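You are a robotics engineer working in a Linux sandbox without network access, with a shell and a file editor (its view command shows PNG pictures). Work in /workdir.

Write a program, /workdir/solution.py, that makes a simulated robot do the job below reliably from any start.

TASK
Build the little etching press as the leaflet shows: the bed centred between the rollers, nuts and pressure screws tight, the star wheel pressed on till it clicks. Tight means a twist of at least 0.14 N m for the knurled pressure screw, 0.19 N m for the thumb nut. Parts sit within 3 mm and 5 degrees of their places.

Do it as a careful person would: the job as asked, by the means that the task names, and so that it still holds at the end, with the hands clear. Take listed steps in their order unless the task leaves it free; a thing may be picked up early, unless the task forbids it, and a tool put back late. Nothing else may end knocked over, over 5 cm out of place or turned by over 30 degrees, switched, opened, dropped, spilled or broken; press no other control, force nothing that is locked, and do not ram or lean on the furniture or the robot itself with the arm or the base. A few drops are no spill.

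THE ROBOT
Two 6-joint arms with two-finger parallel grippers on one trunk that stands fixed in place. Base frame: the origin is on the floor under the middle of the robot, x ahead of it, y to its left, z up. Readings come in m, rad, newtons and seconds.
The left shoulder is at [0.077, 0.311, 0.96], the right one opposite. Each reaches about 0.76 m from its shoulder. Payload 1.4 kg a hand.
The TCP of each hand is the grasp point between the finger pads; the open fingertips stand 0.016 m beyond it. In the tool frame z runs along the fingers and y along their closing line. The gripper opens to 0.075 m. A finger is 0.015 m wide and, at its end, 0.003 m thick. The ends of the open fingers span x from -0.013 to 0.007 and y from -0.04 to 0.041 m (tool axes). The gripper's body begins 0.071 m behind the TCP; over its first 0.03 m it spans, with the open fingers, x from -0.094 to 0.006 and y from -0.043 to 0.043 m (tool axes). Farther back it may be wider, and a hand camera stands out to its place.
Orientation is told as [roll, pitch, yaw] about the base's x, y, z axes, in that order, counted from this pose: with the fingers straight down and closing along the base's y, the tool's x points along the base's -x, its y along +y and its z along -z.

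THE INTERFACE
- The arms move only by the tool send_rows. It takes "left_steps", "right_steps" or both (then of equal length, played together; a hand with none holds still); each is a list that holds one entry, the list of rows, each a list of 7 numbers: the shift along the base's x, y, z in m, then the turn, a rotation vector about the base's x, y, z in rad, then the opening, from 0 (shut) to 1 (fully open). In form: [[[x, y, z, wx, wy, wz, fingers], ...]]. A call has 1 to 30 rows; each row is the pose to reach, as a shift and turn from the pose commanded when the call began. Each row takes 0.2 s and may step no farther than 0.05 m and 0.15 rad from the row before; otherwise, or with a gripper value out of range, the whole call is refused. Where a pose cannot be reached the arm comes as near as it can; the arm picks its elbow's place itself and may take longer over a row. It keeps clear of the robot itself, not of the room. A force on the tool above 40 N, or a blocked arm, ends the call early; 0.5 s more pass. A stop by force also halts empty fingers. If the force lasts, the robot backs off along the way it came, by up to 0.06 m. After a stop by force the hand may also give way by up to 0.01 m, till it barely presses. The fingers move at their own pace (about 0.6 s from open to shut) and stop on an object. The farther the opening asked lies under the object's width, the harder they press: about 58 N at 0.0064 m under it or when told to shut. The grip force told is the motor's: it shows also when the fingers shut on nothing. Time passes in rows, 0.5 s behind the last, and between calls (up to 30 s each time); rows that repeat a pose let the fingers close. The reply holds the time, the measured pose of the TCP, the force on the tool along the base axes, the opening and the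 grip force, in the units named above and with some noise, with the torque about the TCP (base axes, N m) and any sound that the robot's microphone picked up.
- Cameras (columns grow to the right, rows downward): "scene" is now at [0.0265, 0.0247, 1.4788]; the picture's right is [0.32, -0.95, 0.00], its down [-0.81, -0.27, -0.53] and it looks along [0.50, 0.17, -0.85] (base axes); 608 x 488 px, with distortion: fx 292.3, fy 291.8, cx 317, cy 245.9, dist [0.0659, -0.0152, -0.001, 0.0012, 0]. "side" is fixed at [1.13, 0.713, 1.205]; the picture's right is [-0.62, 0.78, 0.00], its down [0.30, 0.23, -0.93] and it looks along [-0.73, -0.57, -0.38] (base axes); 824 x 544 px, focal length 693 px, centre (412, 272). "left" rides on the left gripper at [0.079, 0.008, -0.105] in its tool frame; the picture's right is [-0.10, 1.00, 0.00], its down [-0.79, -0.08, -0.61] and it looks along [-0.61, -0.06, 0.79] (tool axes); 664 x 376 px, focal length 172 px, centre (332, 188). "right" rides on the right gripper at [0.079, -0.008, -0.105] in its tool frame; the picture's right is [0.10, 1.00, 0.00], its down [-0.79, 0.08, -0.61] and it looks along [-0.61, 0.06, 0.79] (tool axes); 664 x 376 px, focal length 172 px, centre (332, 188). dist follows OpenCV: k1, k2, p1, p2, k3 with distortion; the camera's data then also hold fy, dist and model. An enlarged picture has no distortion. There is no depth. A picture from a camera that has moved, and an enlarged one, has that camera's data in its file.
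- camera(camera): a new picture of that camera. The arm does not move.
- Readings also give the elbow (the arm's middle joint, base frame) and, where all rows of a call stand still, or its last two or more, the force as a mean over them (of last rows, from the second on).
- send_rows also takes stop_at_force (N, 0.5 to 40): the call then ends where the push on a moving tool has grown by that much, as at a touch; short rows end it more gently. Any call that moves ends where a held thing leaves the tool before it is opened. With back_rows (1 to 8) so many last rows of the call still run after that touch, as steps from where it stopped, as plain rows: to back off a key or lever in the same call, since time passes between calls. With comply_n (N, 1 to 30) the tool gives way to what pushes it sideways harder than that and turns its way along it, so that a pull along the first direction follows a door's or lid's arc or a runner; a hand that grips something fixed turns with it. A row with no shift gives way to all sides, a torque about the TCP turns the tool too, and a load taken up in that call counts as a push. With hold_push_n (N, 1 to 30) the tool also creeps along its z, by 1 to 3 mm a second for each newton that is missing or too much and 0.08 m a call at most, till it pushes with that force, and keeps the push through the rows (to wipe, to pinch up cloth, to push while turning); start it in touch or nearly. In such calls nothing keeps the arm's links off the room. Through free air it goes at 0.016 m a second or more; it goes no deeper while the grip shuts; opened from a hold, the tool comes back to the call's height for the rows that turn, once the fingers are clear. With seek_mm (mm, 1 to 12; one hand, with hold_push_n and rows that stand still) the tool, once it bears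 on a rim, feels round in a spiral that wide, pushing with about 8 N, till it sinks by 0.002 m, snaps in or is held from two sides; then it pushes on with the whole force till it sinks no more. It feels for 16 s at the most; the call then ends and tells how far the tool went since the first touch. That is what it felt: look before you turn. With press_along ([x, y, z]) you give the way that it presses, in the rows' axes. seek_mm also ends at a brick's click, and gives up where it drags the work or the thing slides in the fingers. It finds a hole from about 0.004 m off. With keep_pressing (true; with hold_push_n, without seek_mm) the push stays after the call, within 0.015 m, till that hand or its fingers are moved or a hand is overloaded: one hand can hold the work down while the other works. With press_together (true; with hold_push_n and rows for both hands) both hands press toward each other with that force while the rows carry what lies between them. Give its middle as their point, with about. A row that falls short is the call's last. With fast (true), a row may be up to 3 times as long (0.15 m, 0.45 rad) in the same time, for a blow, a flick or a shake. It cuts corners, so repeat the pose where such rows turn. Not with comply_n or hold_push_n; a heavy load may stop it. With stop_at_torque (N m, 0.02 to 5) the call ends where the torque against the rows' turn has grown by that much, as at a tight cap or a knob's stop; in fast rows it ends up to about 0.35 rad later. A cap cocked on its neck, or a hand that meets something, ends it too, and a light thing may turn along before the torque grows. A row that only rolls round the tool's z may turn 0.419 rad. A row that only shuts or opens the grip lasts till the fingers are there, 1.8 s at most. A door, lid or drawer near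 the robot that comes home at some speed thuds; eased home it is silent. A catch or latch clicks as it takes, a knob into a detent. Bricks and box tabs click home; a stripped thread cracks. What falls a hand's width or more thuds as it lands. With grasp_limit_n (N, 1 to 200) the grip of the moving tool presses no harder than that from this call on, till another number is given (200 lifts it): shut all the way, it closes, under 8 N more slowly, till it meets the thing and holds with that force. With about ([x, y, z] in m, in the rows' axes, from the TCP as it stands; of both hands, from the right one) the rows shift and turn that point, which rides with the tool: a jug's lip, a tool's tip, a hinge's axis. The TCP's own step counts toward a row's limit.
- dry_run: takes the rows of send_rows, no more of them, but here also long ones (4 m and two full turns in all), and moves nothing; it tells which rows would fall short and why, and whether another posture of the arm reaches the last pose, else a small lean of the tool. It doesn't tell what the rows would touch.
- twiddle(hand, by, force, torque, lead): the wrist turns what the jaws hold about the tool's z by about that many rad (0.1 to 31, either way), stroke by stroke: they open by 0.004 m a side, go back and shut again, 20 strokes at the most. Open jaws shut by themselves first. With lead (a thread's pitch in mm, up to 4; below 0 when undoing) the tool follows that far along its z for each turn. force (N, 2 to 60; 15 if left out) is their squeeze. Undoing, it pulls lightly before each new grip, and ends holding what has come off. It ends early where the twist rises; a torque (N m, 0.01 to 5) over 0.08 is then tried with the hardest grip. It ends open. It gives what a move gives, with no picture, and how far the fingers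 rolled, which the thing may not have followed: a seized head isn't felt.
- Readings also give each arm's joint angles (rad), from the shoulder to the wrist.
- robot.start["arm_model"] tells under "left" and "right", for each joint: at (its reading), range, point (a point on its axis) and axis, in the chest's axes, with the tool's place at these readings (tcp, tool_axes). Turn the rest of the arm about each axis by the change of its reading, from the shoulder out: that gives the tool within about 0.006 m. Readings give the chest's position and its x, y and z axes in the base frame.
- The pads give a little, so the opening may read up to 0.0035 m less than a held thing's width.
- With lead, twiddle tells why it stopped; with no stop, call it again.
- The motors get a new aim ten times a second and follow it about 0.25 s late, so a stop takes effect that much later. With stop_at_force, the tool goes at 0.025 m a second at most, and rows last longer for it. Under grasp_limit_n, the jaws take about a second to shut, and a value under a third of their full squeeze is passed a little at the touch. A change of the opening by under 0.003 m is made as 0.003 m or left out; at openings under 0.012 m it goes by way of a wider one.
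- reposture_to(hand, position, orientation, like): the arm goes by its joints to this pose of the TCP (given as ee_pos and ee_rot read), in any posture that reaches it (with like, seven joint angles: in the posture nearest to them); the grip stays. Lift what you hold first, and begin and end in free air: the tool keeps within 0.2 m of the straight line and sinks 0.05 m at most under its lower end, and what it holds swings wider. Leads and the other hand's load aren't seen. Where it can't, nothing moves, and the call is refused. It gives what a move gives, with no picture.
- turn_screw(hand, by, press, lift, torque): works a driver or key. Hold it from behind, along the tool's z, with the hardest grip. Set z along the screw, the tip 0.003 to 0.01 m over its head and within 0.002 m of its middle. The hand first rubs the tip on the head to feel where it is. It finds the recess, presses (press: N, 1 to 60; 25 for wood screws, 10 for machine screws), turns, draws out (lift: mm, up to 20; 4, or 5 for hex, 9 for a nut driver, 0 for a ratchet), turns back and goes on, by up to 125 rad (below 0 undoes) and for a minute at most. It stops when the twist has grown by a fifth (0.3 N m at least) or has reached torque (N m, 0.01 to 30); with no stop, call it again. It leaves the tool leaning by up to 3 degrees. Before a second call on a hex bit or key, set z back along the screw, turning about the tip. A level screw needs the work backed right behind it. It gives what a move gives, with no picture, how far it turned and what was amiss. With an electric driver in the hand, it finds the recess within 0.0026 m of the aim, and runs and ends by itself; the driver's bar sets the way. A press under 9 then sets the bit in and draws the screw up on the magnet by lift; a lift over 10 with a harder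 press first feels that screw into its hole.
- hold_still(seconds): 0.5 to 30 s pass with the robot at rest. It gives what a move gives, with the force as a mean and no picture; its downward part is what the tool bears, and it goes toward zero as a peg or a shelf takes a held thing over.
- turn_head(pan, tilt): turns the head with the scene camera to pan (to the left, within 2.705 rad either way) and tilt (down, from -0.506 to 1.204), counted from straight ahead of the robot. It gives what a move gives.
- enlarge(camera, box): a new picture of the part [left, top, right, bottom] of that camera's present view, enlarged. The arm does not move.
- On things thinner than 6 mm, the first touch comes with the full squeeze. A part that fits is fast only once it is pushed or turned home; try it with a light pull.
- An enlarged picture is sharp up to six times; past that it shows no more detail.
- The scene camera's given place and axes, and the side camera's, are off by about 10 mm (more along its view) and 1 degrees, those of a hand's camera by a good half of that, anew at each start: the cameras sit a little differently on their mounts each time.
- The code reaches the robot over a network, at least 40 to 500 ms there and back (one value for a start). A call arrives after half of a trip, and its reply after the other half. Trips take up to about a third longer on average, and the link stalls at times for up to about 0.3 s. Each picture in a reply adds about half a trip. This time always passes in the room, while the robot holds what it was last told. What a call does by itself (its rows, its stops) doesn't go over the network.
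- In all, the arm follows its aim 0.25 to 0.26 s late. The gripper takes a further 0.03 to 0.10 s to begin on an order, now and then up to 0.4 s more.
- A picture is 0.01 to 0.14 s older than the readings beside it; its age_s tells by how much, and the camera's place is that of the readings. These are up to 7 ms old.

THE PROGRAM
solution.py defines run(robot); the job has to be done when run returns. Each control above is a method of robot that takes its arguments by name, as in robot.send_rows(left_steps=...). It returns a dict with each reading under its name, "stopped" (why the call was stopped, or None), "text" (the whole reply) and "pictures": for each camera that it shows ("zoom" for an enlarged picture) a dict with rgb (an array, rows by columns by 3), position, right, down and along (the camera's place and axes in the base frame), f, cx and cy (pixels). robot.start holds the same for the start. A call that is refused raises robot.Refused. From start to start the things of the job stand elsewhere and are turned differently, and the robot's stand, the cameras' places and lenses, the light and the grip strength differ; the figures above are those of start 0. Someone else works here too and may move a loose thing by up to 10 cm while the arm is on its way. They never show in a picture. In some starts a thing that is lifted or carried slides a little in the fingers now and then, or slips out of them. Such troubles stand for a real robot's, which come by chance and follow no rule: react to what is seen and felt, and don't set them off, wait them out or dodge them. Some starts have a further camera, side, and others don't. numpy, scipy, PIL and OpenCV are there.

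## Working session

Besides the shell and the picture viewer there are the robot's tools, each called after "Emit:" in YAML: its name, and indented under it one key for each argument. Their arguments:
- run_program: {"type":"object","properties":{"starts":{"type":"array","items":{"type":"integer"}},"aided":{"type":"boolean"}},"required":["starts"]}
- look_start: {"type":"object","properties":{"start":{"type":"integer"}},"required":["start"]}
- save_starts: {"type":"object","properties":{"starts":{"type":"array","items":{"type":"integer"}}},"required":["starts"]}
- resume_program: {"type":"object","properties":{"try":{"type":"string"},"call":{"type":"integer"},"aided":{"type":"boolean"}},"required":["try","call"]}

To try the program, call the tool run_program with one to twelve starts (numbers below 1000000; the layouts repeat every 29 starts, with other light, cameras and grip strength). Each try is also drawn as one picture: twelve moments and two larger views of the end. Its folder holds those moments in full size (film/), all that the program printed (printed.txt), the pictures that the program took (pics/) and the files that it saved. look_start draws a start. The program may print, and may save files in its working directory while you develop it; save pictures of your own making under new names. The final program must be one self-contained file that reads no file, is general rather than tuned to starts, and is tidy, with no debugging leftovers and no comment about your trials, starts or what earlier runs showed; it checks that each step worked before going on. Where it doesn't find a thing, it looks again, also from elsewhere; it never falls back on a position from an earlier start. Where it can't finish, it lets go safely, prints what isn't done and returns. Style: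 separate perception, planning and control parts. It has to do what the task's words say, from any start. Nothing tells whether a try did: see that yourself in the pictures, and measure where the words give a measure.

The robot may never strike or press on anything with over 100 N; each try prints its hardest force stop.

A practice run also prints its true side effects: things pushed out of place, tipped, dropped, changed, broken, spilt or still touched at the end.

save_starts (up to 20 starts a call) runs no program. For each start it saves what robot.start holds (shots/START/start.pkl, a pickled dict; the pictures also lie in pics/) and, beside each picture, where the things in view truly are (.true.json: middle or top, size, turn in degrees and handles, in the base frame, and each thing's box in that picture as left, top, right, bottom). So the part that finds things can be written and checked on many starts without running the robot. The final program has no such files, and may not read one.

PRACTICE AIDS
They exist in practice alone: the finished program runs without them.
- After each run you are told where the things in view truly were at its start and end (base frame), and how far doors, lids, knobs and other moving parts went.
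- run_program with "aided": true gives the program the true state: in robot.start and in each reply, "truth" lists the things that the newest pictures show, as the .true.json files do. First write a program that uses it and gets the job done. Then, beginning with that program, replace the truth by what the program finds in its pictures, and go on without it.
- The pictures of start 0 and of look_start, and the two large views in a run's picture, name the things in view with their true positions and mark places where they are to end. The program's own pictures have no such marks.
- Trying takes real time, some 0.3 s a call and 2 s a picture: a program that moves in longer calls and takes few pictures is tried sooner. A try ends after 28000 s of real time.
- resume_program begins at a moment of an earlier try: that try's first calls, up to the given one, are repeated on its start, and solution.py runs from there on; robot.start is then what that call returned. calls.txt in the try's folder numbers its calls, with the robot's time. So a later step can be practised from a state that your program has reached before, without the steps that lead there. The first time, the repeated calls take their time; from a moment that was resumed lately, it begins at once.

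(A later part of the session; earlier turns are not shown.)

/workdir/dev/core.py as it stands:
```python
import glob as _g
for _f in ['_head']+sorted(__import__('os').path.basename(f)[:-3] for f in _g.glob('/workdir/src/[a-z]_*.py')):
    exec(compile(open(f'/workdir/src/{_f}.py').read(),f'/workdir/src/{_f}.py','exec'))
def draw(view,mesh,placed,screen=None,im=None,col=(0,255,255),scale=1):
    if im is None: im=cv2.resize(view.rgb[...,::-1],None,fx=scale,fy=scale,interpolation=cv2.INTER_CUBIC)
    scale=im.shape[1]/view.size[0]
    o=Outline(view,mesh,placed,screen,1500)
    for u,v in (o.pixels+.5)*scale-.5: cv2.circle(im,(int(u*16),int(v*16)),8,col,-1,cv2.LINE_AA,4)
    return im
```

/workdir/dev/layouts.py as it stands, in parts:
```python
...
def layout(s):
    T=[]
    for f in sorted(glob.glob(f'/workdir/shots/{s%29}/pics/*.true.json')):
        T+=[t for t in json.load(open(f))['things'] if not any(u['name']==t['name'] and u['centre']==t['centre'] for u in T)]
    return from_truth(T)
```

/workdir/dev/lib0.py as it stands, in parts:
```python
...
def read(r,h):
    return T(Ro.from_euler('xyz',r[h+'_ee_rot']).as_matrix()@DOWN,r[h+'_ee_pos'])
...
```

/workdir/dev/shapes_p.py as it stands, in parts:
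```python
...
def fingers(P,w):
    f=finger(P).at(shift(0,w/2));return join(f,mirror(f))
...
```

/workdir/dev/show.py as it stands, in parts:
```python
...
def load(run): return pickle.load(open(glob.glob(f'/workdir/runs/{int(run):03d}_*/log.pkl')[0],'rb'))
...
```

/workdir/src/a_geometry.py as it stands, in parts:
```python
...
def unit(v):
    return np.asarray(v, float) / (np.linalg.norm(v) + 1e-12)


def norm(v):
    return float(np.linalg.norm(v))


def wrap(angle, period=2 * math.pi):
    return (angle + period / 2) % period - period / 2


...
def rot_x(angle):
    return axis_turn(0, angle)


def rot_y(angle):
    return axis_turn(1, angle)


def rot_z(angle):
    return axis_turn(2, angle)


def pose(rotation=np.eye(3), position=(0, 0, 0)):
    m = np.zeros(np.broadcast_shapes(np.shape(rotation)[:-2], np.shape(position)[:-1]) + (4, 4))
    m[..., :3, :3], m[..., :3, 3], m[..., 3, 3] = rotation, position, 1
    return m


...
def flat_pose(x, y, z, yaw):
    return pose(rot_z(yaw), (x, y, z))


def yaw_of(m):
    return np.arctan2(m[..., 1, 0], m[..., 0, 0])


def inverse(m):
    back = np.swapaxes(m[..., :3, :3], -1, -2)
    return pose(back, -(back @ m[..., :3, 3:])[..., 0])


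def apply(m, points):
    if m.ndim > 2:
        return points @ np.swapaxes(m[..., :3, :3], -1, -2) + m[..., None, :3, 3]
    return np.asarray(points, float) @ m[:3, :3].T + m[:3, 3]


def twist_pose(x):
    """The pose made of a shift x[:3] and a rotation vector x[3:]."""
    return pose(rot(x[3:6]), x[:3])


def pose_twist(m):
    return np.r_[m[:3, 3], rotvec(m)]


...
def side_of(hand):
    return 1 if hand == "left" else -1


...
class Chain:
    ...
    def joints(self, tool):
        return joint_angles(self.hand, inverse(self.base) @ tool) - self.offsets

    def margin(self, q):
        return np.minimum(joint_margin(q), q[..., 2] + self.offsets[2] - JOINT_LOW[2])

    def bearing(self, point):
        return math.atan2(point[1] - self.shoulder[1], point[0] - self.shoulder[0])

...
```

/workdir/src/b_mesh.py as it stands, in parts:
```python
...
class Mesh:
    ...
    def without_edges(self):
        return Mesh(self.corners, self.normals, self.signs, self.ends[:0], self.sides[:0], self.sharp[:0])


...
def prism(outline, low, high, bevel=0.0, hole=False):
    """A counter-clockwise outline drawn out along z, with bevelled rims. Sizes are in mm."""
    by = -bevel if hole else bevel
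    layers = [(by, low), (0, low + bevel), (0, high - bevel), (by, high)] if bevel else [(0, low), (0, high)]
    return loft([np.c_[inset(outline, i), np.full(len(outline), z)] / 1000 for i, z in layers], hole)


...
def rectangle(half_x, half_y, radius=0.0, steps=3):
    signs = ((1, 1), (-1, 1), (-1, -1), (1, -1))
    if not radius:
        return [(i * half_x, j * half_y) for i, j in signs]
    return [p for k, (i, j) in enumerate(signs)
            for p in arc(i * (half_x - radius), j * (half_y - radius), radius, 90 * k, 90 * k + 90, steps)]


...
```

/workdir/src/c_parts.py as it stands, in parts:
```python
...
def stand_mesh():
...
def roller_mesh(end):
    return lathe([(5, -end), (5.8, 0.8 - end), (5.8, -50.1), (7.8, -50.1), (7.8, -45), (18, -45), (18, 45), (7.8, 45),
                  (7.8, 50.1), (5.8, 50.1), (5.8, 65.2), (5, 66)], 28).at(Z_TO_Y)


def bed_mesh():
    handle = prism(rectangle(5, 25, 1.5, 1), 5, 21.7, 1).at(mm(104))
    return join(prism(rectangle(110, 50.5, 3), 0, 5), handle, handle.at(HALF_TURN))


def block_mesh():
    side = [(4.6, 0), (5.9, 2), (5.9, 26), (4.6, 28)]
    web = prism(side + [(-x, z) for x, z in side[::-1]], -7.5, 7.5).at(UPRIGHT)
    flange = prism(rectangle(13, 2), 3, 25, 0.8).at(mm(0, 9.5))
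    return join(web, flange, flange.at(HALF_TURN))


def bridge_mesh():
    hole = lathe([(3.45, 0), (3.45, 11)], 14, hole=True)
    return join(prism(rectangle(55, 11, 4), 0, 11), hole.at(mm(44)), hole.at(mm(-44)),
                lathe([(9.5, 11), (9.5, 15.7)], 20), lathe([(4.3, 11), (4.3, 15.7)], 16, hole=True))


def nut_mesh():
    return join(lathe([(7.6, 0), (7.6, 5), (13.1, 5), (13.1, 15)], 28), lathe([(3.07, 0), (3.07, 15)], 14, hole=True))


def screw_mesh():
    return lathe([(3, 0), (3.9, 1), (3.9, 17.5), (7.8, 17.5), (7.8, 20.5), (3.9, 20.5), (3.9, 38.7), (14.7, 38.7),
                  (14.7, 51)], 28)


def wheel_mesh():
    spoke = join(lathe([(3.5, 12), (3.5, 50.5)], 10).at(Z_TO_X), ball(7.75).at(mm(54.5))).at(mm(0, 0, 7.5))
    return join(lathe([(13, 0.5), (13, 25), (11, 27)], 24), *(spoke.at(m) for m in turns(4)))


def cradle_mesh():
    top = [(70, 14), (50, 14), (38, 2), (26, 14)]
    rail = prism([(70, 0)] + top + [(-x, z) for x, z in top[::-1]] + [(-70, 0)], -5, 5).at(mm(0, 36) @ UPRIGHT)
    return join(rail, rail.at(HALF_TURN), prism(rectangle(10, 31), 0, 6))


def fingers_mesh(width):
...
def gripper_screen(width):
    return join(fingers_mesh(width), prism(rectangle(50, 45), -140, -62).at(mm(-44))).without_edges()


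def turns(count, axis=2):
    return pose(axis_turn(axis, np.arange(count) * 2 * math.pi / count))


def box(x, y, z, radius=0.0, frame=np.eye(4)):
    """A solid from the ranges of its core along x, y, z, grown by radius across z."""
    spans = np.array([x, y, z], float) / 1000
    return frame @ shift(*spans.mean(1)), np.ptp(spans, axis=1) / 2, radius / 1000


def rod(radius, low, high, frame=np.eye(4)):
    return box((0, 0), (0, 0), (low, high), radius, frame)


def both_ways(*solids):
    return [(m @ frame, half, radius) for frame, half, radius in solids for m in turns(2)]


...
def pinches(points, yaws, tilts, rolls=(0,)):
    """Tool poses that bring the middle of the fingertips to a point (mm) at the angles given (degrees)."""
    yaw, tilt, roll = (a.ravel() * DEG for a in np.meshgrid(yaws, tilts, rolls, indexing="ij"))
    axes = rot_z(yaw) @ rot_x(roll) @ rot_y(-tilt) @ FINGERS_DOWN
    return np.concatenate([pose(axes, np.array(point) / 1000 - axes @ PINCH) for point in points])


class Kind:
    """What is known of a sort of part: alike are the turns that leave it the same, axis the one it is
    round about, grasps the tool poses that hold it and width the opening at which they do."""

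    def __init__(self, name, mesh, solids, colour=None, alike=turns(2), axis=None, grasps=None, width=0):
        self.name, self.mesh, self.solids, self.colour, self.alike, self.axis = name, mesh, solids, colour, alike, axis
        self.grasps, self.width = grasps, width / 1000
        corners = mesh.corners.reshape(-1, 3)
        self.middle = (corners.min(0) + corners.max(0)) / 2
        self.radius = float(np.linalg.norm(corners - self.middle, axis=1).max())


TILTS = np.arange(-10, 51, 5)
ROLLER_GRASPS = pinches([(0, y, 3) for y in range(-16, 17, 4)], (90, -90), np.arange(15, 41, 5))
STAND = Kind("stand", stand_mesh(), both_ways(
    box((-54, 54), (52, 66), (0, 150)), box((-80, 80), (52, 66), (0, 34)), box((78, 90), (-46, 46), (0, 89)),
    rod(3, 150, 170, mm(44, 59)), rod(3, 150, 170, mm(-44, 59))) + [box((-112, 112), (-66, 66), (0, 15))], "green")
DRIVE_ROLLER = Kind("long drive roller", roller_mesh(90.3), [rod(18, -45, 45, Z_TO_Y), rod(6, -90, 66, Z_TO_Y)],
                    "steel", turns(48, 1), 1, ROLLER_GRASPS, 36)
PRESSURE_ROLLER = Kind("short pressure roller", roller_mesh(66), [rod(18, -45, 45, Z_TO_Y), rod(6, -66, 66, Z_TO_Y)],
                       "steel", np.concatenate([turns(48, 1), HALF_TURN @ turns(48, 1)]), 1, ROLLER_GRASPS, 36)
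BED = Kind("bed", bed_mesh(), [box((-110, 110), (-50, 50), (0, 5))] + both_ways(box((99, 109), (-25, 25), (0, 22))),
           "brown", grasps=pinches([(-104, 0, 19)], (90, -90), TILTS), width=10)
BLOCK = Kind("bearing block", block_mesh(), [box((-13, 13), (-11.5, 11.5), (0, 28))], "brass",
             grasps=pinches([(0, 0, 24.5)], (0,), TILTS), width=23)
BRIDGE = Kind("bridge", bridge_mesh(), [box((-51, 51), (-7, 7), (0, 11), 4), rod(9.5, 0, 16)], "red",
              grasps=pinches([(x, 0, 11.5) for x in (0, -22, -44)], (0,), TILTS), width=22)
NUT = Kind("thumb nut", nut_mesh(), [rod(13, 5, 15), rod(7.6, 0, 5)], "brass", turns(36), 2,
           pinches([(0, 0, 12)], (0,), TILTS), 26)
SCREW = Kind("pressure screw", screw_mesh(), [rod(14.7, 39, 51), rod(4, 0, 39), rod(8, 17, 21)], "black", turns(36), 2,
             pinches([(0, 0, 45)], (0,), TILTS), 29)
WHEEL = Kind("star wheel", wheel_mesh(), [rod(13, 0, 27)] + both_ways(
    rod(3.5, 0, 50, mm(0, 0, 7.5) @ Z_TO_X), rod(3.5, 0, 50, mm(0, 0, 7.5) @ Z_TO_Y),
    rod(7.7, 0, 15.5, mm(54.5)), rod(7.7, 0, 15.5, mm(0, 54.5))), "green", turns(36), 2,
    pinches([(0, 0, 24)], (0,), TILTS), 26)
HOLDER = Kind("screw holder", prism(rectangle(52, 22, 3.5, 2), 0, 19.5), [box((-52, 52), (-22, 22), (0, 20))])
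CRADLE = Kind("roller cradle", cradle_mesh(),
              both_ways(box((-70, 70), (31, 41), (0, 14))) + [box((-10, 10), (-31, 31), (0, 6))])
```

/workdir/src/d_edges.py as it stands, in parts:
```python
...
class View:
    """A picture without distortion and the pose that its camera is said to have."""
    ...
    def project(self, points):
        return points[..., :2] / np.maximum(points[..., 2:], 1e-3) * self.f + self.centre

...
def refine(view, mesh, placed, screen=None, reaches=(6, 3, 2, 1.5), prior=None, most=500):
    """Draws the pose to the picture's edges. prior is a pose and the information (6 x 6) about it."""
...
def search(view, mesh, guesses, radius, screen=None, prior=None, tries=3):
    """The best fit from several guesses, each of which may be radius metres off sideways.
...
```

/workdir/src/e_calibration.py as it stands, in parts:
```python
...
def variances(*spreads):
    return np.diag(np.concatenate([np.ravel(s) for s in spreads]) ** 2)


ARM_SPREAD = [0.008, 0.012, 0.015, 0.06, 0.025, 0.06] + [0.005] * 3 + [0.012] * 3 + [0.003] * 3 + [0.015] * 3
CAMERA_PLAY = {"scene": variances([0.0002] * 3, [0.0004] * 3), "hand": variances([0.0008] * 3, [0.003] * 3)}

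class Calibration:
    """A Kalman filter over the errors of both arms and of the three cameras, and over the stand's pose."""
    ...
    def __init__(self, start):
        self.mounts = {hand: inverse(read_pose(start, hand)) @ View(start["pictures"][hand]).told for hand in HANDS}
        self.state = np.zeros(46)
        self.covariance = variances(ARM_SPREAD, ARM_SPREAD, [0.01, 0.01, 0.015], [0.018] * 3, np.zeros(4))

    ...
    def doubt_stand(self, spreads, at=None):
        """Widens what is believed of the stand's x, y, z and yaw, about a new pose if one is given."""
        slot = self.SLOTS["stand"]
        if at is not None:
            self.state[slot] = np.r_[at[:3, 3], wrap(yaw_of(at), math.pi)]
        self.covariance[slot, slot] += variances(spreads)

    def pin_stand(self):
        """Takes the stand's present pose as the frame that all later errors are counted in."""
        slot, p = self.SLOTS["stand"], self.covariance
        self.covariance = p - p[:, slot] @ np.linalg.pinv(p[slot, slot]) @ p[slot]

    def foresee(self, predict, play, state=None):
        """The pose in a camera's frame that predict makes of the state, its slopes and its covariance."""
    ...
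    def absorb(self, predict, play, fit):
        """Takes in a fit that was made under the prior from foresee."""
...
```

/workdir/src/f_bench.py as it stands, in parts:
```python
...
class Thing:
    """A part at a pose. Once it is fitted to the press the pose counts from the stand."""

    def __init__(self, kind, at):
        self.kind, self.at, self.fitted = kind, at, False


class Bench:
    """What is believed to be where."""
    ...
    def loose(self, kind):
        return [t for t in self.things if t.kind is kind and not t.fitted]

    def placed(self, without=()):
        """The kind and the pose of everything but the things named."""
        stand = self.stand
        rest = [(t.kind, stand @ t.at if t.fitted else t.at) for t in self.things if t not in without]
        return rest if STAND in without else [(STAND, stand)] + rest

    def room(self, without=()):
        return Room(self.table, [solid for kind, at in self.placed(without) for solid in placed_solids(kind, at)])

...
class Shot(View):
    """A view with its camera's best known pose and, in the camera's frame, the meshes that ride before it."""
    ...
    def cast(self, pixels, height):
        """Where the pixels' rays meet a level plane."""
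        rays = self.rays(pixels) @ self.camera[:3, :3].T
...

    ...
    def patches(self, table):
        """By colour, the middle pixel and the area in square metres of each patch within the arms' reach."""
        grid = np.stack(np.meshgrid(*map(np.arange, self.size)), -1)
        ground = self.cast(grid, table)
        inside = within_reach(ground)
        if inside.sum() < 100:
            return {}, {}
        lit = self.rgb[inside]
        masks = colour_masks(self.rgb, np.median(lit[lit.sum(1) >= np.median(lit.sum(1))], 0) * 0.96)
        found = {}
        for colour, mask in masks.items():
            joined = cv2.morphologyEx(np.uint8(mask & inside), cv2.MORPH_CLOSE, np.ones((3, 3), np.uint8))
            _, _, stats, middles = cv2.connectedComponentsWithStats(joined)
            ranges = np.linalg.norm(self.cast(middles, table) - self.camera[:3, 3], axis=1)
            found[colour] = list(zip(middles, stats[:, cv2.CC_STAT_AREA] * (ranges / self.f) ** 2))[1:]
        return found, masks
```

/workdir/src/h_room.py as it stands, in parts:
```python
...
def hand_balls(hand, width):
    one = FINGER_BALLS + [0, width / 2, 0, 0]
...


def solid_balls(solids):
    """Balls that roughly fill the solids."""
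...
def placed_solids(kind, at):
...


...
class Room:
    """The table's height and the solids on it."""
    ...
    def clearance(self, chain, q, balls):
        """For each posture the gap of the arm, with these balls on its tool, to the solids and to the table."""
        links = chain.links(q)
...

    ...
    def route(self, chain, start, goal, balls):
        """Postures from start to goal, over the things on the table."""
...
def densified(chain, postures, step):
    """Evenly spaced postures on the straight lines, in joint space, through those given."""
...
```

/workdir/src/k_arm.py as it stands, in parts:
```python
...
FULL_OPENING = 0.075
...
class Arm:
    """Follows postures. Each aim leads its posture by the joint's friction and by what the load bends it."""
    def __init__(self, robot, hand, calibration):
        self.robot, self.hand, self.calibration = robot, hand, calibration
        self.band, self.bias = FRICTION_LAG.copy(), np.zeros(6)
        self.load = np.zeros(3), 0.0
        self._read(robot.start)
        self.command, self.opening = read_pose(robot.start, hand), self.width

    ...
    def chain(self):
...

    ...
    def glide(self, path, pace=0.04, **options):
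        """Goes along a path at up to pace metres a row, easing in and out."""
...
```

View /workdir/dev/v/a.png

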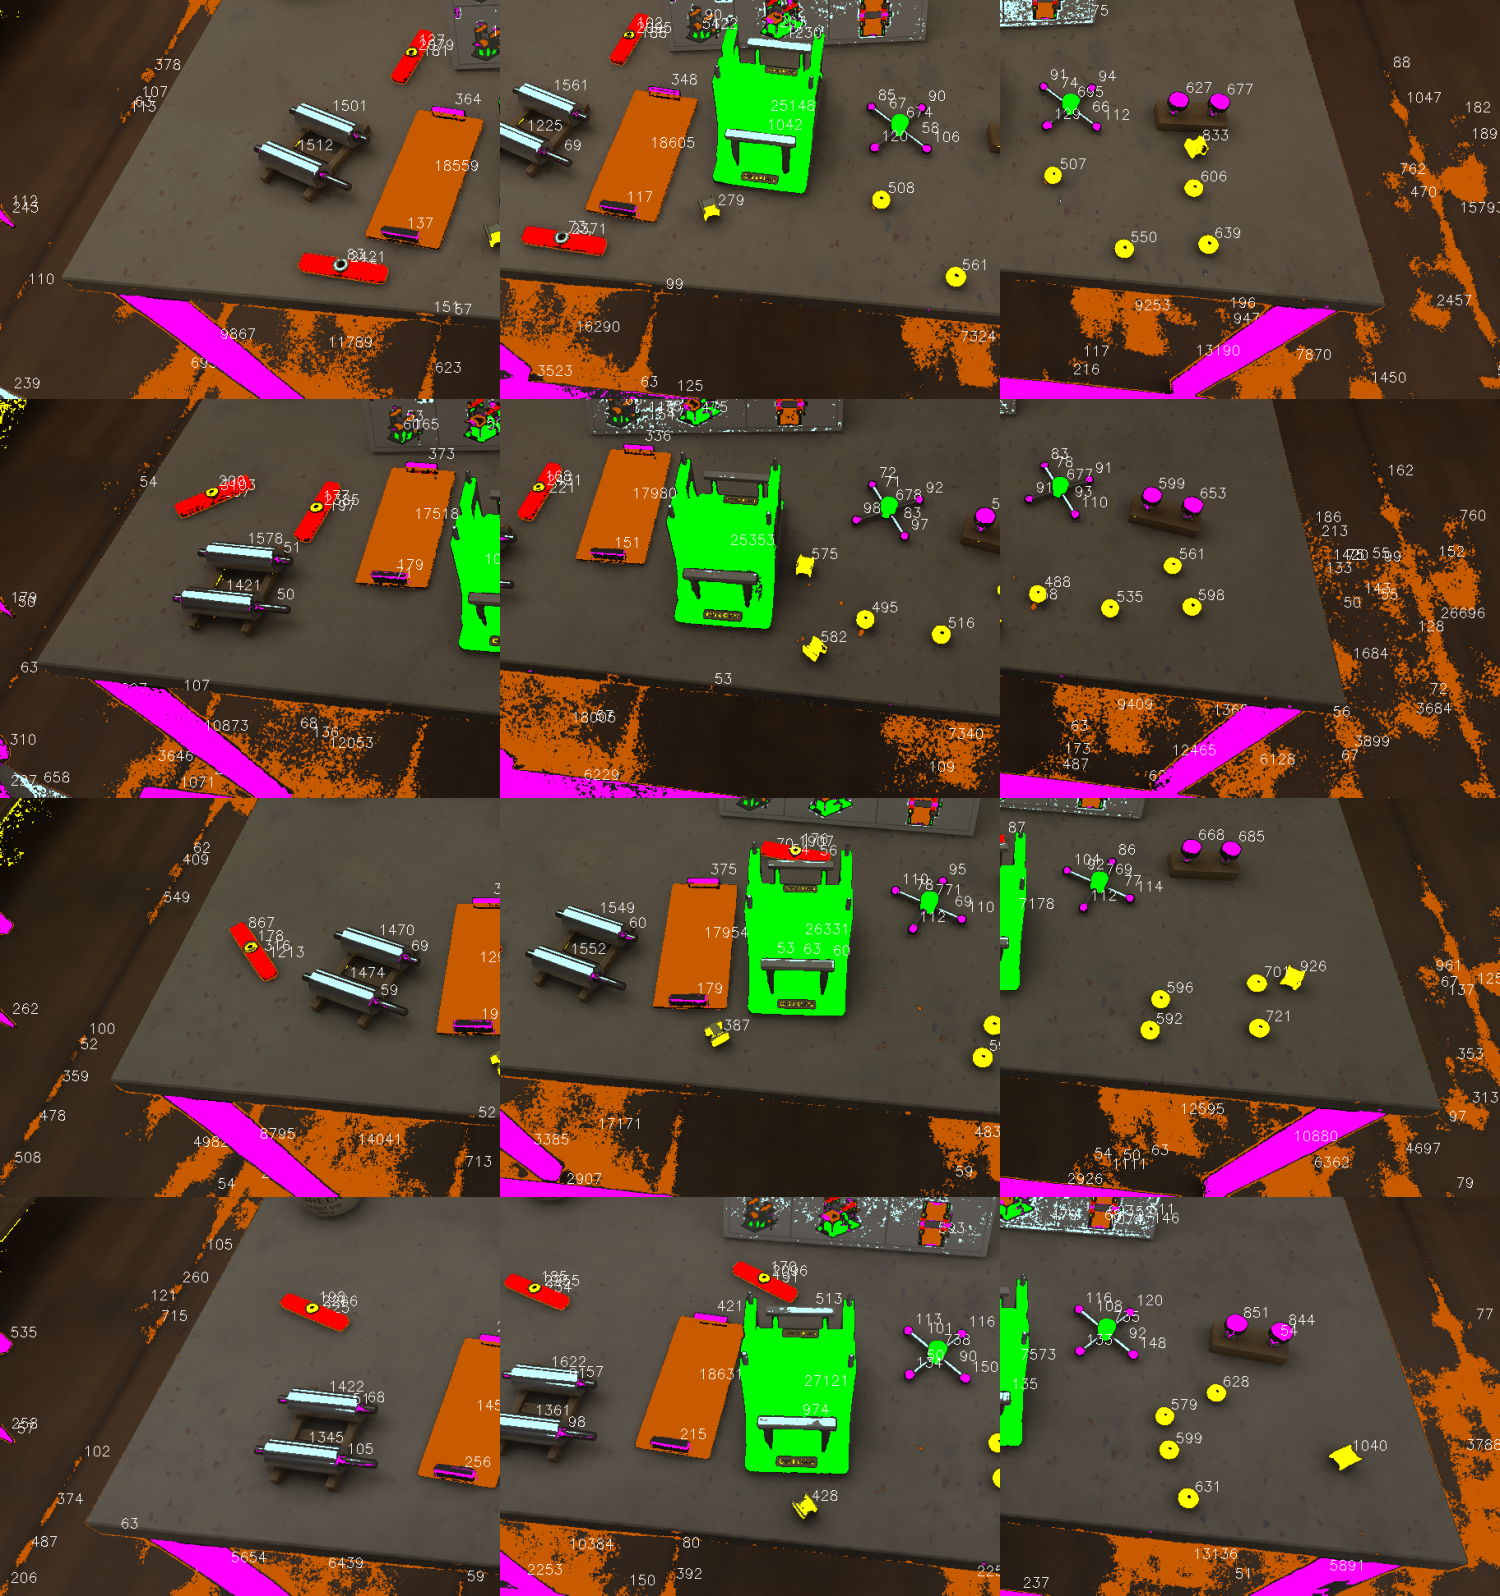

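```bash
cd /workdir && python - <<'E'
import re
p='src/f_bench.py';s=open(p).read()
s=s.replace('''        if inside.sum() < 100:
            return {}, {}
''','''        if inside.sum() < 100:
            return {}
''').replace("        return found, masks\n","        return found\n")
open(p,'w').write(s)
p='src/c_parts.py';s=open(p).read()
i=s.index('class Kind:')
s=s[:i]+'''class Kind:
    """What is known of a sort of part.

    patch: the colour, the least and the most area (mm2) and the height (mm) of the patch that gives it away.
    alike: the turns that leave it the same. axis: the one that it is round about.
    grasps: the tool poses that hold it, at the opening width. rest: its origin's height as it is laid out."""

    def __init__(self, name, count, mesh, solids, patch=None, alike=turns(2), axis=None, grasps=None, width=0, rest=0):
        self.name, self.count, self.mesh, self.solids, self.patch = name, count, mesh, solids, patch
        self.alike, self.axis, self.grasps, self.width, self.rest = alike, axis, grasps, width / 1000, rest / 1000
        corners = mesh.corners.reshape(-1, 3)
        self.bounds = np.array(list(itertools.product(*zip(corners.min(0), corners.max(0)))))
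        self.middle = self.bounds.mean(0)
        self.radius = float(np.linalg.norm(corners - self.middle, axis=1).max())


TILTS = np.arange(-10, 51, 5)
ROLLER_GRASPS = pinches([(0, y, 3) for y in range(-16, 17, 4)], (90, -90), np.arange(15, 41, 5))
STAND = Kind("stand", 1, stand_mesh(), both_ways(
    box((-54, 54), (52, 66), (0, 150)), box((-80, 80), (52, 66), (0, 34)), box((78, 90), (-46, 46), (0, 89)),
    rod(3, 150, 170, mm(44, 59)), rod(3, 150, 170, mm(-44, 59))) + [box((-112, 112), (-66, 66), (0, 15))],
    ("green", 9000, 50000, 50))
DRIVE_ROLLER = Kind("long drive roller", 1, roller_mesh(90.3), [rod(18, -45, 45, Z_TO_Y), rod(6, -90, 66, Z_TO_Y)],
                    ("steel", 500, 3500, 8), turns(48, 1), 1, ROLLER_GRASPS, 36, 25)
PRESSURE_ROLLER = Kind("short pressure roller", 1, roller_mesh(66),
                       [rod(18, -45, 45, Z_TO_Y), rod(6, -66, 66, Z_TO_Y)], ("steel", 500, 3500, 8),
                       np.concatenate([turns(48, 1), HALF_TURN @ turns(48, 1)]), 1, ROLLER_GRASPS, 36, 25)
BED = Kind("bed", 1, bed_mesh(),
           [box((-110, 110), (-50, 50), (0, 5))] + both_ways(box((99, 109), (-25, 25), (0, 22))),
           ("brown", 7000, 30000, 5), grasps=pinches([(-104, 0, 19)], (90, -90), TILTS), width=10)
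BLOCK = Kind("bearing block", 2, block_mesh(), [box((-13, 13), (-11.5, 11.5), (0, 28))], ("brass", 120, 1600, 14),
             grasps=pinches([(0, 0, 24.5)], (0,), TILTS), width=23)
BRIDGE = Kind("bridge", 2, bridge_mesh(), [box((-51, 51), (-7, 7), (0, 11), 4), rod(9.5, 0, 16)],
              ("red", 500, 4000, 9), grasps=pinches([(x, 0, 11.5) for x in (0, -22, -44)], (0,), TILTS), width=22)
NUT = Kind("thumb nut", 4, nut_mesh(), [rod(13, 5, 15), rod(7.6, 0, 5)], ("brass", 120, 1600, 10), turns(36), 2,
           pinches([(0, 0, 12)], (0,), TILTS), 26)
SCREW = Kind("pressure screw", 2, screw_mesh(), [rod(14.7, 39, 51), rod(4, 0, 39), rod(8, 17, 21)],
             ("black", 300, 1400, 45), turns(36), 2, pinches([(0, 0, 45)], (0,), TILTS), 29, 2)
WHEEL = Kind("star wheel", 1, wheel_mesh(), [rod(13, 0, 27)] + both_ways(
    rod(3.5, 0, 50, mm(0, 0, 7.5) @ Z_TO_X), rod(3.5, 0, 50, mm(0, 0, 7.5) @ Z_TO_Y),
    rod(7.7, 0, 15.5, mm(54.5)), rod(7.7, 0, 15.5, mm(0, 54.5))), ("green", 250, 1400, 16), turns(36), 2,
    pinches([(0, 0, 24)], (0,), TILTS), 26)
HOLDER = Kind("screw holder", 1, prism(rectangle(52, 22, 3.5, 2), 0, 19.5), [box((-52, 52), (-22, 22), (0, 20))])
CRADLE = Kind("roller cradle", 1, cradle_mesh(),
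              both_ways(box((-70, 70), (31, 41), (0, 14))) + [box((-10, 10), (-31, 31), (0, 6))])
PARTS = (DRIVE_ROLLER, PRESSURE_ROLLER, BED, BLOCK, BRIDGE, NUT, SCREW, WHEEL)
'''
open(p,'w').write(s)
E
cat > src/g_eyes.py <<'E'
# ======================================================================================
# Perception: taking pictures and reading poses from them
# ======================================================================================
SURE = 0.58
YAW_GUESSES = {STAND: range(0, 180, 10), DRIVE_ROLLER: range(0, 360, 10), PRESSURE_ROLLER: range(0, 180, 10),
               BED: range(0, 180, 6), BLOCK: range(0, 180, 15), BRIDGE: range(0, 180, 10), NUT: [0], SCREW: [0],
               WHEEL: range(0, 90, 8)}
CARRIERS = {HOLDER: (SCREW,), CRADLE: (DRIVE_ROLLER, PRESSURE_ROLLER)}


class Sighting:
    """A pose in the base frame that a picture bears out; the more edges agree, the more evidence."""

    def __init__(self, kind, at, fit):
        self.kind, self.at, self.score = kind, at, fit.score
        self.evidence = (fit.score - 0.45) * fit.count


def overlapping(kind, at, other, other_at):
    centres = apply(at, solid_balls(kind.solids)[:, :3])
    return Room(0, placed_solids(other, other_at)).gap(centres, 0.0) < 0


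def scattered(placed, spread, count):
    """The pose, and poses about it that are evenly drawn from a covariance of twists."""
    steps = np.random.default_rng(0).standard_normal((count, 6)) @ np.linalg.cholesky(spread).T
    return [placed] + [placed @ twist_pose(step) for step in steps]


class Eyes:
    """The three cameras of the robot."""

    def __init__(self, robot, calibration, bench):
        self.robot, self.calibration, self.bench = robot, calibration, bench
        self.lenses = {name: View(robot.start["pictures"][name]) for name in HANDS + ("scene",)}

    def turn_head(self, pan, tilt):
        self.robot.turn_head(pan=pan, tilt=tilt)
        self.lenses["scene"] = View(self.robot.camera(camera="scene")["pictures"]["scene"])

    def shot(self, arm, points=None):
        """A picture from an arm's camera, or with None from the head's, enlarged about the points."""
        name, near = arm.hand if arm else "scene", []
        lens = self.lenses[name]
        if arm:
            mount = self.calibration.mount(name)
            camera = arm.tool @ mount
            near.append(gripper_screen(arm.width).at(inverse(mount)))
            if arm.held:
                near.append(arm.held.kind.mesh.without_edges().at(inverse(mount) @ arm.grip))
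        else:
            camera = self.calibration.camera(name, lens.told)
        low, high = np.zeros(2), lens.size
        if points is not None:
            pixels = np.clip(lens.project(apply(inverse(camera), points)), low, high)
            half = np.clip((np.ptp(pixels, axis=0) / lens.size).max() * 0.53, 1 / 12, 0.5) * lens.size
            middle = np.clip((pixels.min(0) + pixels.max(0)) / 2, half, lens.size - half)
            low, high = middle - half, middle + half
        reply = self.robot.enlarge(camera=name, box=np.r_[low, high].round(1).tolist())
        return Shot(reply["pictures"]["zoom"], name, self.calibration, near)

    def shot_of(self, arm, kind, at, spare=0.01):
        return self.shot(arm, apply(at, kind.bounds + spare * np.sign(kind.bounds - kind.middle)))

    def track(self, shot, mesh, predict, play, screen, sure=SURE):
        """Fits a mesh where the calibration expects it, and lets the calibration learn from the fit."""
        placed, _, spread = self.calibration.foresee(predict, play)
        prior = placed, np.linalg.inv(spread)
        doubt = math.sqrt(np.trace(spread[:3, :3]))
        fit = refine(shot, mesh, placed, screen, (6, 4, 3, 2, 1.5), prior) if doubt < 0.004 else Fit(placed)
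        if fit.score < sure + 0.1:
            guesses = scattered(placed, spread, 4 if doubt < 0.004 else 20)
            other = search(shot, mesh, guesses, 0.004 + 2 * doubt, screen, lambda _: prior)
            fit = max(fit, other, key=lambda f: f.score)
        if fit.score >= sure:
            self.calibration.absorb(predict, play, fit)
        return fit

    def track_stand(self, shot):
        """The stand's pose as this camera sees it from here, or None."""
        cal = self.calibration
        fit = self.track(shot, STAND.mesh,
                         lambda state: inverse(cal.camera(shot.name, shot.told, state)) @ cal.stand(state),
                         CAMERA_PLAY["scene" if shot.name == "scene" else "hand"],
                         shot.screen(self.bench, STAND, cal.stand(), [STAND] + shot.held))
        shot.camera = cal.camera(shot.name, shot.told)
        return shot.camera @ fit.placed if fit.score >= SURE else None

    def track_fingers(self, arm):
        """Learns where the hand's camera sits from how it sees the fingers."""
        cal, reach = self.calibration, arm.width / 2 + 0.022
        corners = itertools.product((-0.045, 0.02), (-reach, reach), (-0.04, 0.025))
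        shot = self.shot(arm, apply(arm.tool, list(corners)))
        fit = self.track(shot, fingers_mesh(arm.width), lambda state: inverse(cal.mount(arm.hand, state)),
                         FINGER_PLAY, None, 0.5)
        return fit.score >= 0.5

    def lying(self, shot, kind, guesses, radius, without=(), height_doubt=0.002):
        """The best sighting of a part that lies level, about radius from one of the guesses."""
        back, height = inverse(shot.camera), guesses[0][2, 3]
        belief = np.linalg.inv(variances([0.03, 0.03, height_doubt], [0.015, 0.015, 0.3]))

        def level(placed):
            place = shot.cast(shot.project(placed[:3, 3]), height)
            return back @ flat_pose(*place, yaw_of(shot.camera @ placed)), belief

        screen = shot.screen(self.bench, kind, guesses[0], list(without) + shot.held)
        fit = search(shot, kind.mesh, [back @ g for g in guesses], radius, screen, level)
        at = shot.camera @ fit.placed
        return Sighting(kind, flat_pose(*at[:3, 3], yaw_of(at)), fit)

    def candidates(self, shot, kinds, table, without=(), height_doubt=0.002):
        """For each patch of a fitting colour and size, the sighting of each of the kinds that it may be."""
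        patches, found = shot.patches(table), []
        for kind in kinds:
            colour, least, most, height = kind.patch
            for pixel, area in patches.get(colour, ()):
                if least < area * 1e6 < most:
                    x, y, _ = shot.cast(pixel, table + kind.rest + height / 1000)
                    guesses = [flat_pose(x, y, table + kind.rest, yaw * DEG) for yaw in YAW_GUESSES[kind]]
                    radius = 0.008 + 0.35 * kind.radius
                    found.append(self.lying(shot, kind, guesses, radius, without, height_doubt))
        return [s for s in found if s.score > SURE - 0.1]

    def overview(self):
        """Three pictures from the head that cover what the arms reach."""
        return [self.shot(None, [(x, y + side, self.bench.table) for x in (0.22, 0.85) for side in (-0.24, 0.24)])
                for y in (0.07, -0.33, 0.47)]

    def find_stand(self):
        """Looks for the stand anew from the head; tells whether it was found."""
        for shot in self.overview():
            doubt = 0.002 if self.calibration.pinned else 0.03
            found = self.candidates(shot, [STAND], self.bench.table, [STAND] + self.bench.things, doubt)
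            for sighting in sorted(found, key=lambda s: -s.evidence)[:1]:
                self.calibration.doubt_stand([0.02, 0.02, doubt, 0.05], sighting.at)
                if self.track_stand(self.shot_of(None, STAND, sighting.at, 0.02)) is not None:
                    return True
        return False

    def add_missing(self, arm, shots):
        """Puts on the bench those parts in the pictures that it lacks, each after a closer look."""
        bench = self.bench
        found = [s for shot in shots for s in self.candidates(shot, bench.lacking(), bench.table)]
        for sighting in sorted(found, key=lambda s: -s.evidence):
            kind = sighting.kind
            if kind not in bench.lacking() or any(other not in CARRIERS and overlapping(kind, sighting.at, other, at)
                                                  for other, at in bench.placed()):
                continue
            shot = self.shot_of(arm, kind, sighting.at)
            rivals = [self.lying(shot, other, [sighting.at @ pose(rot_z(yaw * DEG)) for yaw in YAW_GUESSES[other]], 0.012)
                      for other in PARTS if other.patch == kind.patch]
            best = max(rivals, key=lambda s: s.evidence)
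            if best.score >= SURE and best.kind in bench.lacking():
                bench.things.append(Thing(best.kind, best.at))

    def add_carriers(self):
        """Puts the holder under the screws and the cradle under the rollers, where each pair is laid out."""
        for carrier, kinds in CARRIERS.items():
            pair = [t.at[:3, 3] for kind in kinds for t in self.bench.loose(kind)]
            if len(pair) == 2 and norm(pair[0] - pair[1]) < 0.09:
                self.bench.things = [t for t in self.bench.things if t.kind is not carrier]
                (x, y, _), (dx, dy, _) = (pair[0] + pair[1]) / 2, pair[0] - pair[1]
                at = flat_pose(x, y, self.bench.table, math.atan2(dy, dx))
                guesses = [at @ pose(rot_z(yaw * DEG)) for yaw in (0, -7, 7)]
                sighting = self.lying(self.shot_of(None, carrier, at), carrier, guesses, 0.01)
                self.bench.things.append(Thing(carrier, sighting.at if sighting.score > SURE - 0.1 else at))
E
python - <<'E'
p='/workdir/src/f_bench.py';s=open(p).read()
s=s.replace('''    def placed(self, without=()):''','''    def lacking(self):
        return [kind for kind in PARTS if sum(t.kind is kind for t in self.things) < kind.count]

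    def placed(self, without=()):''')
s=s.replace('''    def __init__(self, kind, at):
        self.kind, self.at, self.fitted = kind, at, False
''','''    def __init__(self, kind, at):
        self.kind, self.at, self.fitted, self.carried = kind, at, False, False
''')
s=s.replace('''        """The kind and the pose of everything but the things named."""
        stand = self.stand
        rest = [(t.kind, stand @ t.at if t.fitted else t.at) for t in self.things if t not in without]
''','''        """The kind and the pose of everything but the things named and those in a hand."""
        stand = self.stand
        rest = [(t.kind, stand @ t.at if t.fitted else t.at) for t in self.things
                if t not in without and not t.carried]
''')
open(p,'w').write(s)
p='/workdir/src/g_eyes.py';s=open(p).read()
s=s.replace("[STAND] + shot.held","[STAND]").replace("list(without) + shot.held","without")
open(p,'w').write(s)
p='/workdir/src/e_calibration.py';s=open(p).read()
s=s.replace('''CAMERA_PLAY = {''','''FINGER_PLAY = variances([0.0003] * 3, [0.004] * 3)
USUAL_TABLE_HEIGHT = 0.75
CAMERA_PLAY = {''')
s=s.replace('''        self.state = np.zeros(46)
''','''        self.state, self.pinned = np.r_[np.zeros(44), USUAL_TABLE_HEIGHT, 0], False
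''')
s=s.replace('''p[slot, slot]) @ p[slot]
''','''p[slot, slot]) @ p[slot]
        self.pinned = True
''')
open(p,'w').write(s)
p='/workdir/src/k_arm.py';s=open(p).read()
s=s.replace('''        self.load = np.zeros(3), 0.0
''','''        self.load, self.held, self.grip = (np.zeros(3), 0.0), None, None
''')
open(p,'w').write(s)
E
cat > src/i_plans.py <<'E'
# ======================================================================================
# Planning: where to look from, how to hold a part and where to put it down
# ======================================================================================
def tool_axes(yaw, tilt, roll=0.0):
    return rot_z(yaw) @ rot_y(-tilt) @ rot_x(roll) @ FINGERS_DOWN


def parked(chain):
    """A posture beside the work, out of the other arm's way and out of the head's sight."""
    s = side_of(chain.hand)
    return chain.joints(pose(tool_axes(s * 55 * DEG, 15 * DEG), (0.22, s * 0.52, 1.03)))


def viewpoints(chain, mount, room, target, ranges, lowest):
    """All postures of a coarse grid from which the hand's camera has the target between the open fingers."""
    yaw, tilt, roll, away = (a.ravel() for a in np.meshgrid(np.arange(-80, 81, 16) * DEG, np.arange(0, 71, 10) * DEG,
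                                                           np.arange(-30, 31, 15) * DEG, ranges))
    axes = tool_axes(chain.bearing(target) + yaw, tilt, roll)
    places = target - away[:, None] * (axes @ unit([-0.25, 0, 1])) - axes @ mount[:3, 3]
    q = chain.joints(pose(axes, places))
    q = q[(chain.margin(q) > 0.15) & (places[:, 2] > lowest)]
    if not len(q):
        return q
    beside, under = room.clearance(chain, q, hand_balls(chain.hand, FULL_OPENING) + [0, 0, 0, 0.02])
    return q[(beside > 0.025) & (under > 0.03)]


def varied(postures, start, count):
    """Some of the postures that differ most, in an order that makes for short ways from the start."""
    spans = np.linalg.norm(postures[:, None] - postures, axis=2)
    chosen = [int(spans.mean(1).argmin())]
    while len(chosen) < min(count, len(postures)):
        chosen.append(int(spans[chosen].min(0).argmax()))
    tours = ([start] + [postures[k] for k in order] for order in itertools.permutations(chosen))
    return min(tours, key=lambda tour: np.abs(np.diff(tour, axis=0)).max(1).sum())[1:]
E
cat > dev/harness.py <<'E'
"""dev only: logging of fits, state snapshots for resume_program"""
import core,os,pickle,io,time,json,sys
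from core import *
LOG=[None];N=[0];T0=time.time();ROBOT=[None]
def log(*a):
    if LOG[0] is None: LOG[0]=open('log.txt','a')
    r=ROBOT[0]
    print(f'[{r.calls if r else 0:4d} {r.t if r else 0:6.1f} {time.time()-T0:4.0f}]',*[np.round(x,2).tolist() if isinstance(x,np.ndarray) else f'{x:.3f}' if isinstance(x,float) else x for x in a],file=LOG[0],flush=True)
core.log=log
class Counted:
    def __init__(s,r,calls=0): s._r=r;s.calls=calls;s.t=r.start.get('time_s',0);s.start=r.start;s.Refused=r.Refused;s.truth=r.start.get('truth')
    def __getattr__(s,n):
        f=getattr(s._r,n)
        def g(**k):
            out=f(**k);s.calls+=1;s.t=out.get('time_s',s.t)
            if out.get('truth') is not None: s.truth=out['truth']
            if out.get('stopped'): log('STOP',out['stopped'])
            for l in out.get('text','').split('\n'):
                if 'sound' in l.lower() or 'heard' in l.lower(): log('SOUND',l)
            return out
        return g
def save(shot,mesh,placed,screen,tag,fit=None):
    os.makedirs('ov',exist_ok=True);N[0]+=1
    im=draw(shot,mesh,placed,screen);cv2.putText(im,tag,(4,im.shape[0]-8),0,.6,(255,255,255),2)
    cv2.imwrite(f'ov/{N[0]:04d}.jpg',im,[1,88]);return N[0]
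_track=Eyes.track
def track(s,shot,mesh,predict,play,screen,sure=SURE):
    before=predict(s.calibration.state);f=_track(s,shot,mesh,predict,play,screen,sure)
    tag=f'{shot.name} {f.score:.2f} n{f.count} f{shot.f:.0f}'
    log('track',save(shot,mesh,f.placed,screen,tag),tag,'innov',(pose_twist(inverse(before)@f.placed)*1000).round(1),'resid',(pose_twist(inverse(predict(s.calibration.state))@f.placed)*1000).round(1));return f
Eyes.track=track
_lying=Eyes.lying
def lying(s,shot,kind,guesses,radius,without=(),*a,**k):
    r=_lying(s,shot,kind,guesses,radius,without,*a,**k)
    if shot.f>1000 or shot.name!='scene':
        tag=f'{shot.name} {kind.name} {r.score:.2f} e{r.evidence:.0f} f{shot.f:.0f}'
        log('lying',save(shot,kind.mesh,inverse(shot.camera)@r.at,shot.screen(s.bench,kind,r.at,without),tag),tag,(r.at[:3,3]*1000).round(1),'%.1f'%(yaw_of(r.at)/DEG))
    return r
Eyes.lying=lying
KINDS={k.name:k for k in PARTS+(STAND,HOLDER,CRADLE)}
def snapshot(obj,name):
    class P(pickle.Pickler):
        def persistent_id(s,o): return 'robot' if isinstance(o,Counted) else o.name if isinstance(o,Kind) else None
    with open(f'state_{name}.pkl','wb') as f: P(f).dump((ROBOT[0].calls,obj))
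    log('SNAPSHOT',name,'call',ROBOT[0].calls)
def restore(path):
    class U(pickle.Unpickler):
        def persistent_load(s,i): return ROBOT[0] if i=='robot' else KINDS[i]
    calls,obj=U(open(path,'rb')).load()
    if ROBOT[0]: ROBOT[0].calls=calls
    return obj
def wrap_robot(r): ROBOT[0]=Counted(r);return ROBOT[0]
def start_number(): return int(os.getcwd().split('start')[-1].split('_')[0])
def compare(bench):
    from layouts import layout
    L=layout(start_number());S=[m for k,m in L if k is STAND][0];W=S@inverse(bench.stand)
    log('stand err',(pose_twist(inverse(S)@bench.stand)*1000).round(1))
    for k,m in L:
        c=[W@t.at for t in bench.things if t.kind is k]
        if k is STAND: continue
        if not c: log('MISSING',k.name,m[:3,3]);continue
        a=min(c,key=lambda a:norm(apply(a,k.middle)-apply(m,k.middle)));log(' ',k.name,((apply(a,k.middle)-apply(m,k.middle))*1000).round(1),'%.1f'%(wrap(yaw_of(a)-yaw_of(m),math.pi)/DEG))
E
cat > solution.py <<'E'
import sys; sys.path.insert(0,'/workdir/dev')
from harness import *
def run(robot):
    robot=wrap_robot(robot)
    cal=Calibration(robot.start);bench=Bench(cal);eyes=Eyes(robot,cal,bench);arms={h:Arm(robot,h,cal) for h in HANDS}
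    for a in arms.values(): a.glide(densified(a.chain,[a.q,parked(a.chain)],.01))
    eyes.turn_head(.1,1.0)
    print(eyes.find_stand())
    eyes.add_missing(None,eyes.overview());eyes.add_carriers();compare(bench)
    for a in arms.values():
        V=viewpoints(a.chain,cal.mount(a.hand),bench.room(),apply(bench.stand,STAND.middle),(.27,.33),bench.table+.21)
        log(len(V),'viewpoints')
        for q,w in zip(varied(V,a.q,6),(.075,.055,.035,.02,.045,.075)):
            a.glide(bench.room().route(a.chain,a.q,q,hand_balls(a.hand,.075)+[0,0,0,.015]),opening=w,hold=2)
            log('q',a.q,a.width)
            eyes.track_fingers(a)
            eyes.track_stand(eyes.shot_of(a,STAND,bench.stand,.02))
        a.glide(bench.room().route(a.chain,a.q,parked(a.chain),hand_balls(a.hand,.075)))
    log((cal.state*1000).round(0));log((np.sqrt(np.diag(cal.covariance))*1000).round(1))
    cal.pin_stand();bench.things=[]
    eyes.add_missing(None,eyes.overview());eyes.add_carriers();compare(bench)
    snapshot((cal,bench,eyes,arms),'cal')
E
python -c "import solution"
```

```text
(no output)
```

Emit:
run_program:
  starts: [0]

```text
start 0: the program ran to its end; ended at 101 s after 84 calls; force stops 0; side effects: none; picture: runs/016_start0/film.png
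truly, at the start (base frame, m): press stand middle [0.424, 0.134, 0.825], turned 95.0 degrees; long drive roller middle [0.345, 0.425, 0.765], turned 6.0 degrees; short pressure roller middle [0.422, 0.432, 0.765], turned 167.0 degrees; press bed middle [0.495, 0.295, 0.751], turned -90.0 degrees; bearing block middle [0.317, -0.131, 0.754], turned -45.0 degrees; bridge middle [0.649, 0.407, 0.748], turned -15.0 degrees; bearing block middle [0.497, -0.239, 0.754], turned -16.0 degrees; bridge middle [0.523, 0.562, 0.748], turned 83.0 degrees; knurled pressure screw middle [0.611, -0.204, 0.768], turned -98.0 degrees; thumb nut middle [0.388, -0.128, 0.747], turned -110.0 degrees; thumb nut middle [0.37, -0.072, 0.747], turned -68.0 degrees; knurled pressure screw middle [0.603, -0.263, 0.768], turned -98.0 degrees; thumb nut middle [0.426, -0.184, 0.747], turned -81.0 degrees; thumb nut middle [0.439, -0.259, 0.747], turned -118.0 degrees; star wheel middle [0.511, -0.046, 0.754], turned -39.0 degrees; roller cradle middle [0.384, 0.435, 0.747], turned -94.0 degrees
truly, at the end (base frame, m): press stand middle [0.424, 0.134, 0.825], turned 95.0 degrees; long drive roller middle [0.345, 0.425, 0.765], turned 6.0 degrees; short pressure roller middle [0.422, 0.432, 0.765], turned 167.0 degrees; press bed middle [0.495, 0.295, 0.751], turned -90.0 degrees; bearing block middle [0.317, -0.131, 0.754], turned -45.0 degrees; bridge middle [0.649, 0.407, 0.748], turned -15.0 degrees; bearing block middle [0.497, -0.239, 0.754], turned -16.0 degrees; bridge middle [0.523, 0.562, 0.748], turned 83.0 degrees; knurled pressure screw middle [0.611, -0.204, 0.768], turned -98.0 degrees; thumb nut middle [0.388, -0.128, 0.747], turned -110.0 degrees; thumb nut middle [0.37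, -0.072, 0.747], turned -68.0 degrees; knurled pressure screw middle [0.603, -0.263, 0.768], turned -98.0 degrees; thumb nut middle [0.426, -0.184, 0.747], turned -81.0 degrees; thumb nut middle [0.439, -0.259, 0.747], turned -118.0 degrees; star wheel middle [0.511, -0.046, 0.754], turned -39.0 degrees; roller cradle middle [0.384, 0.435, 0.747], turned -94.0 degrees
True
```

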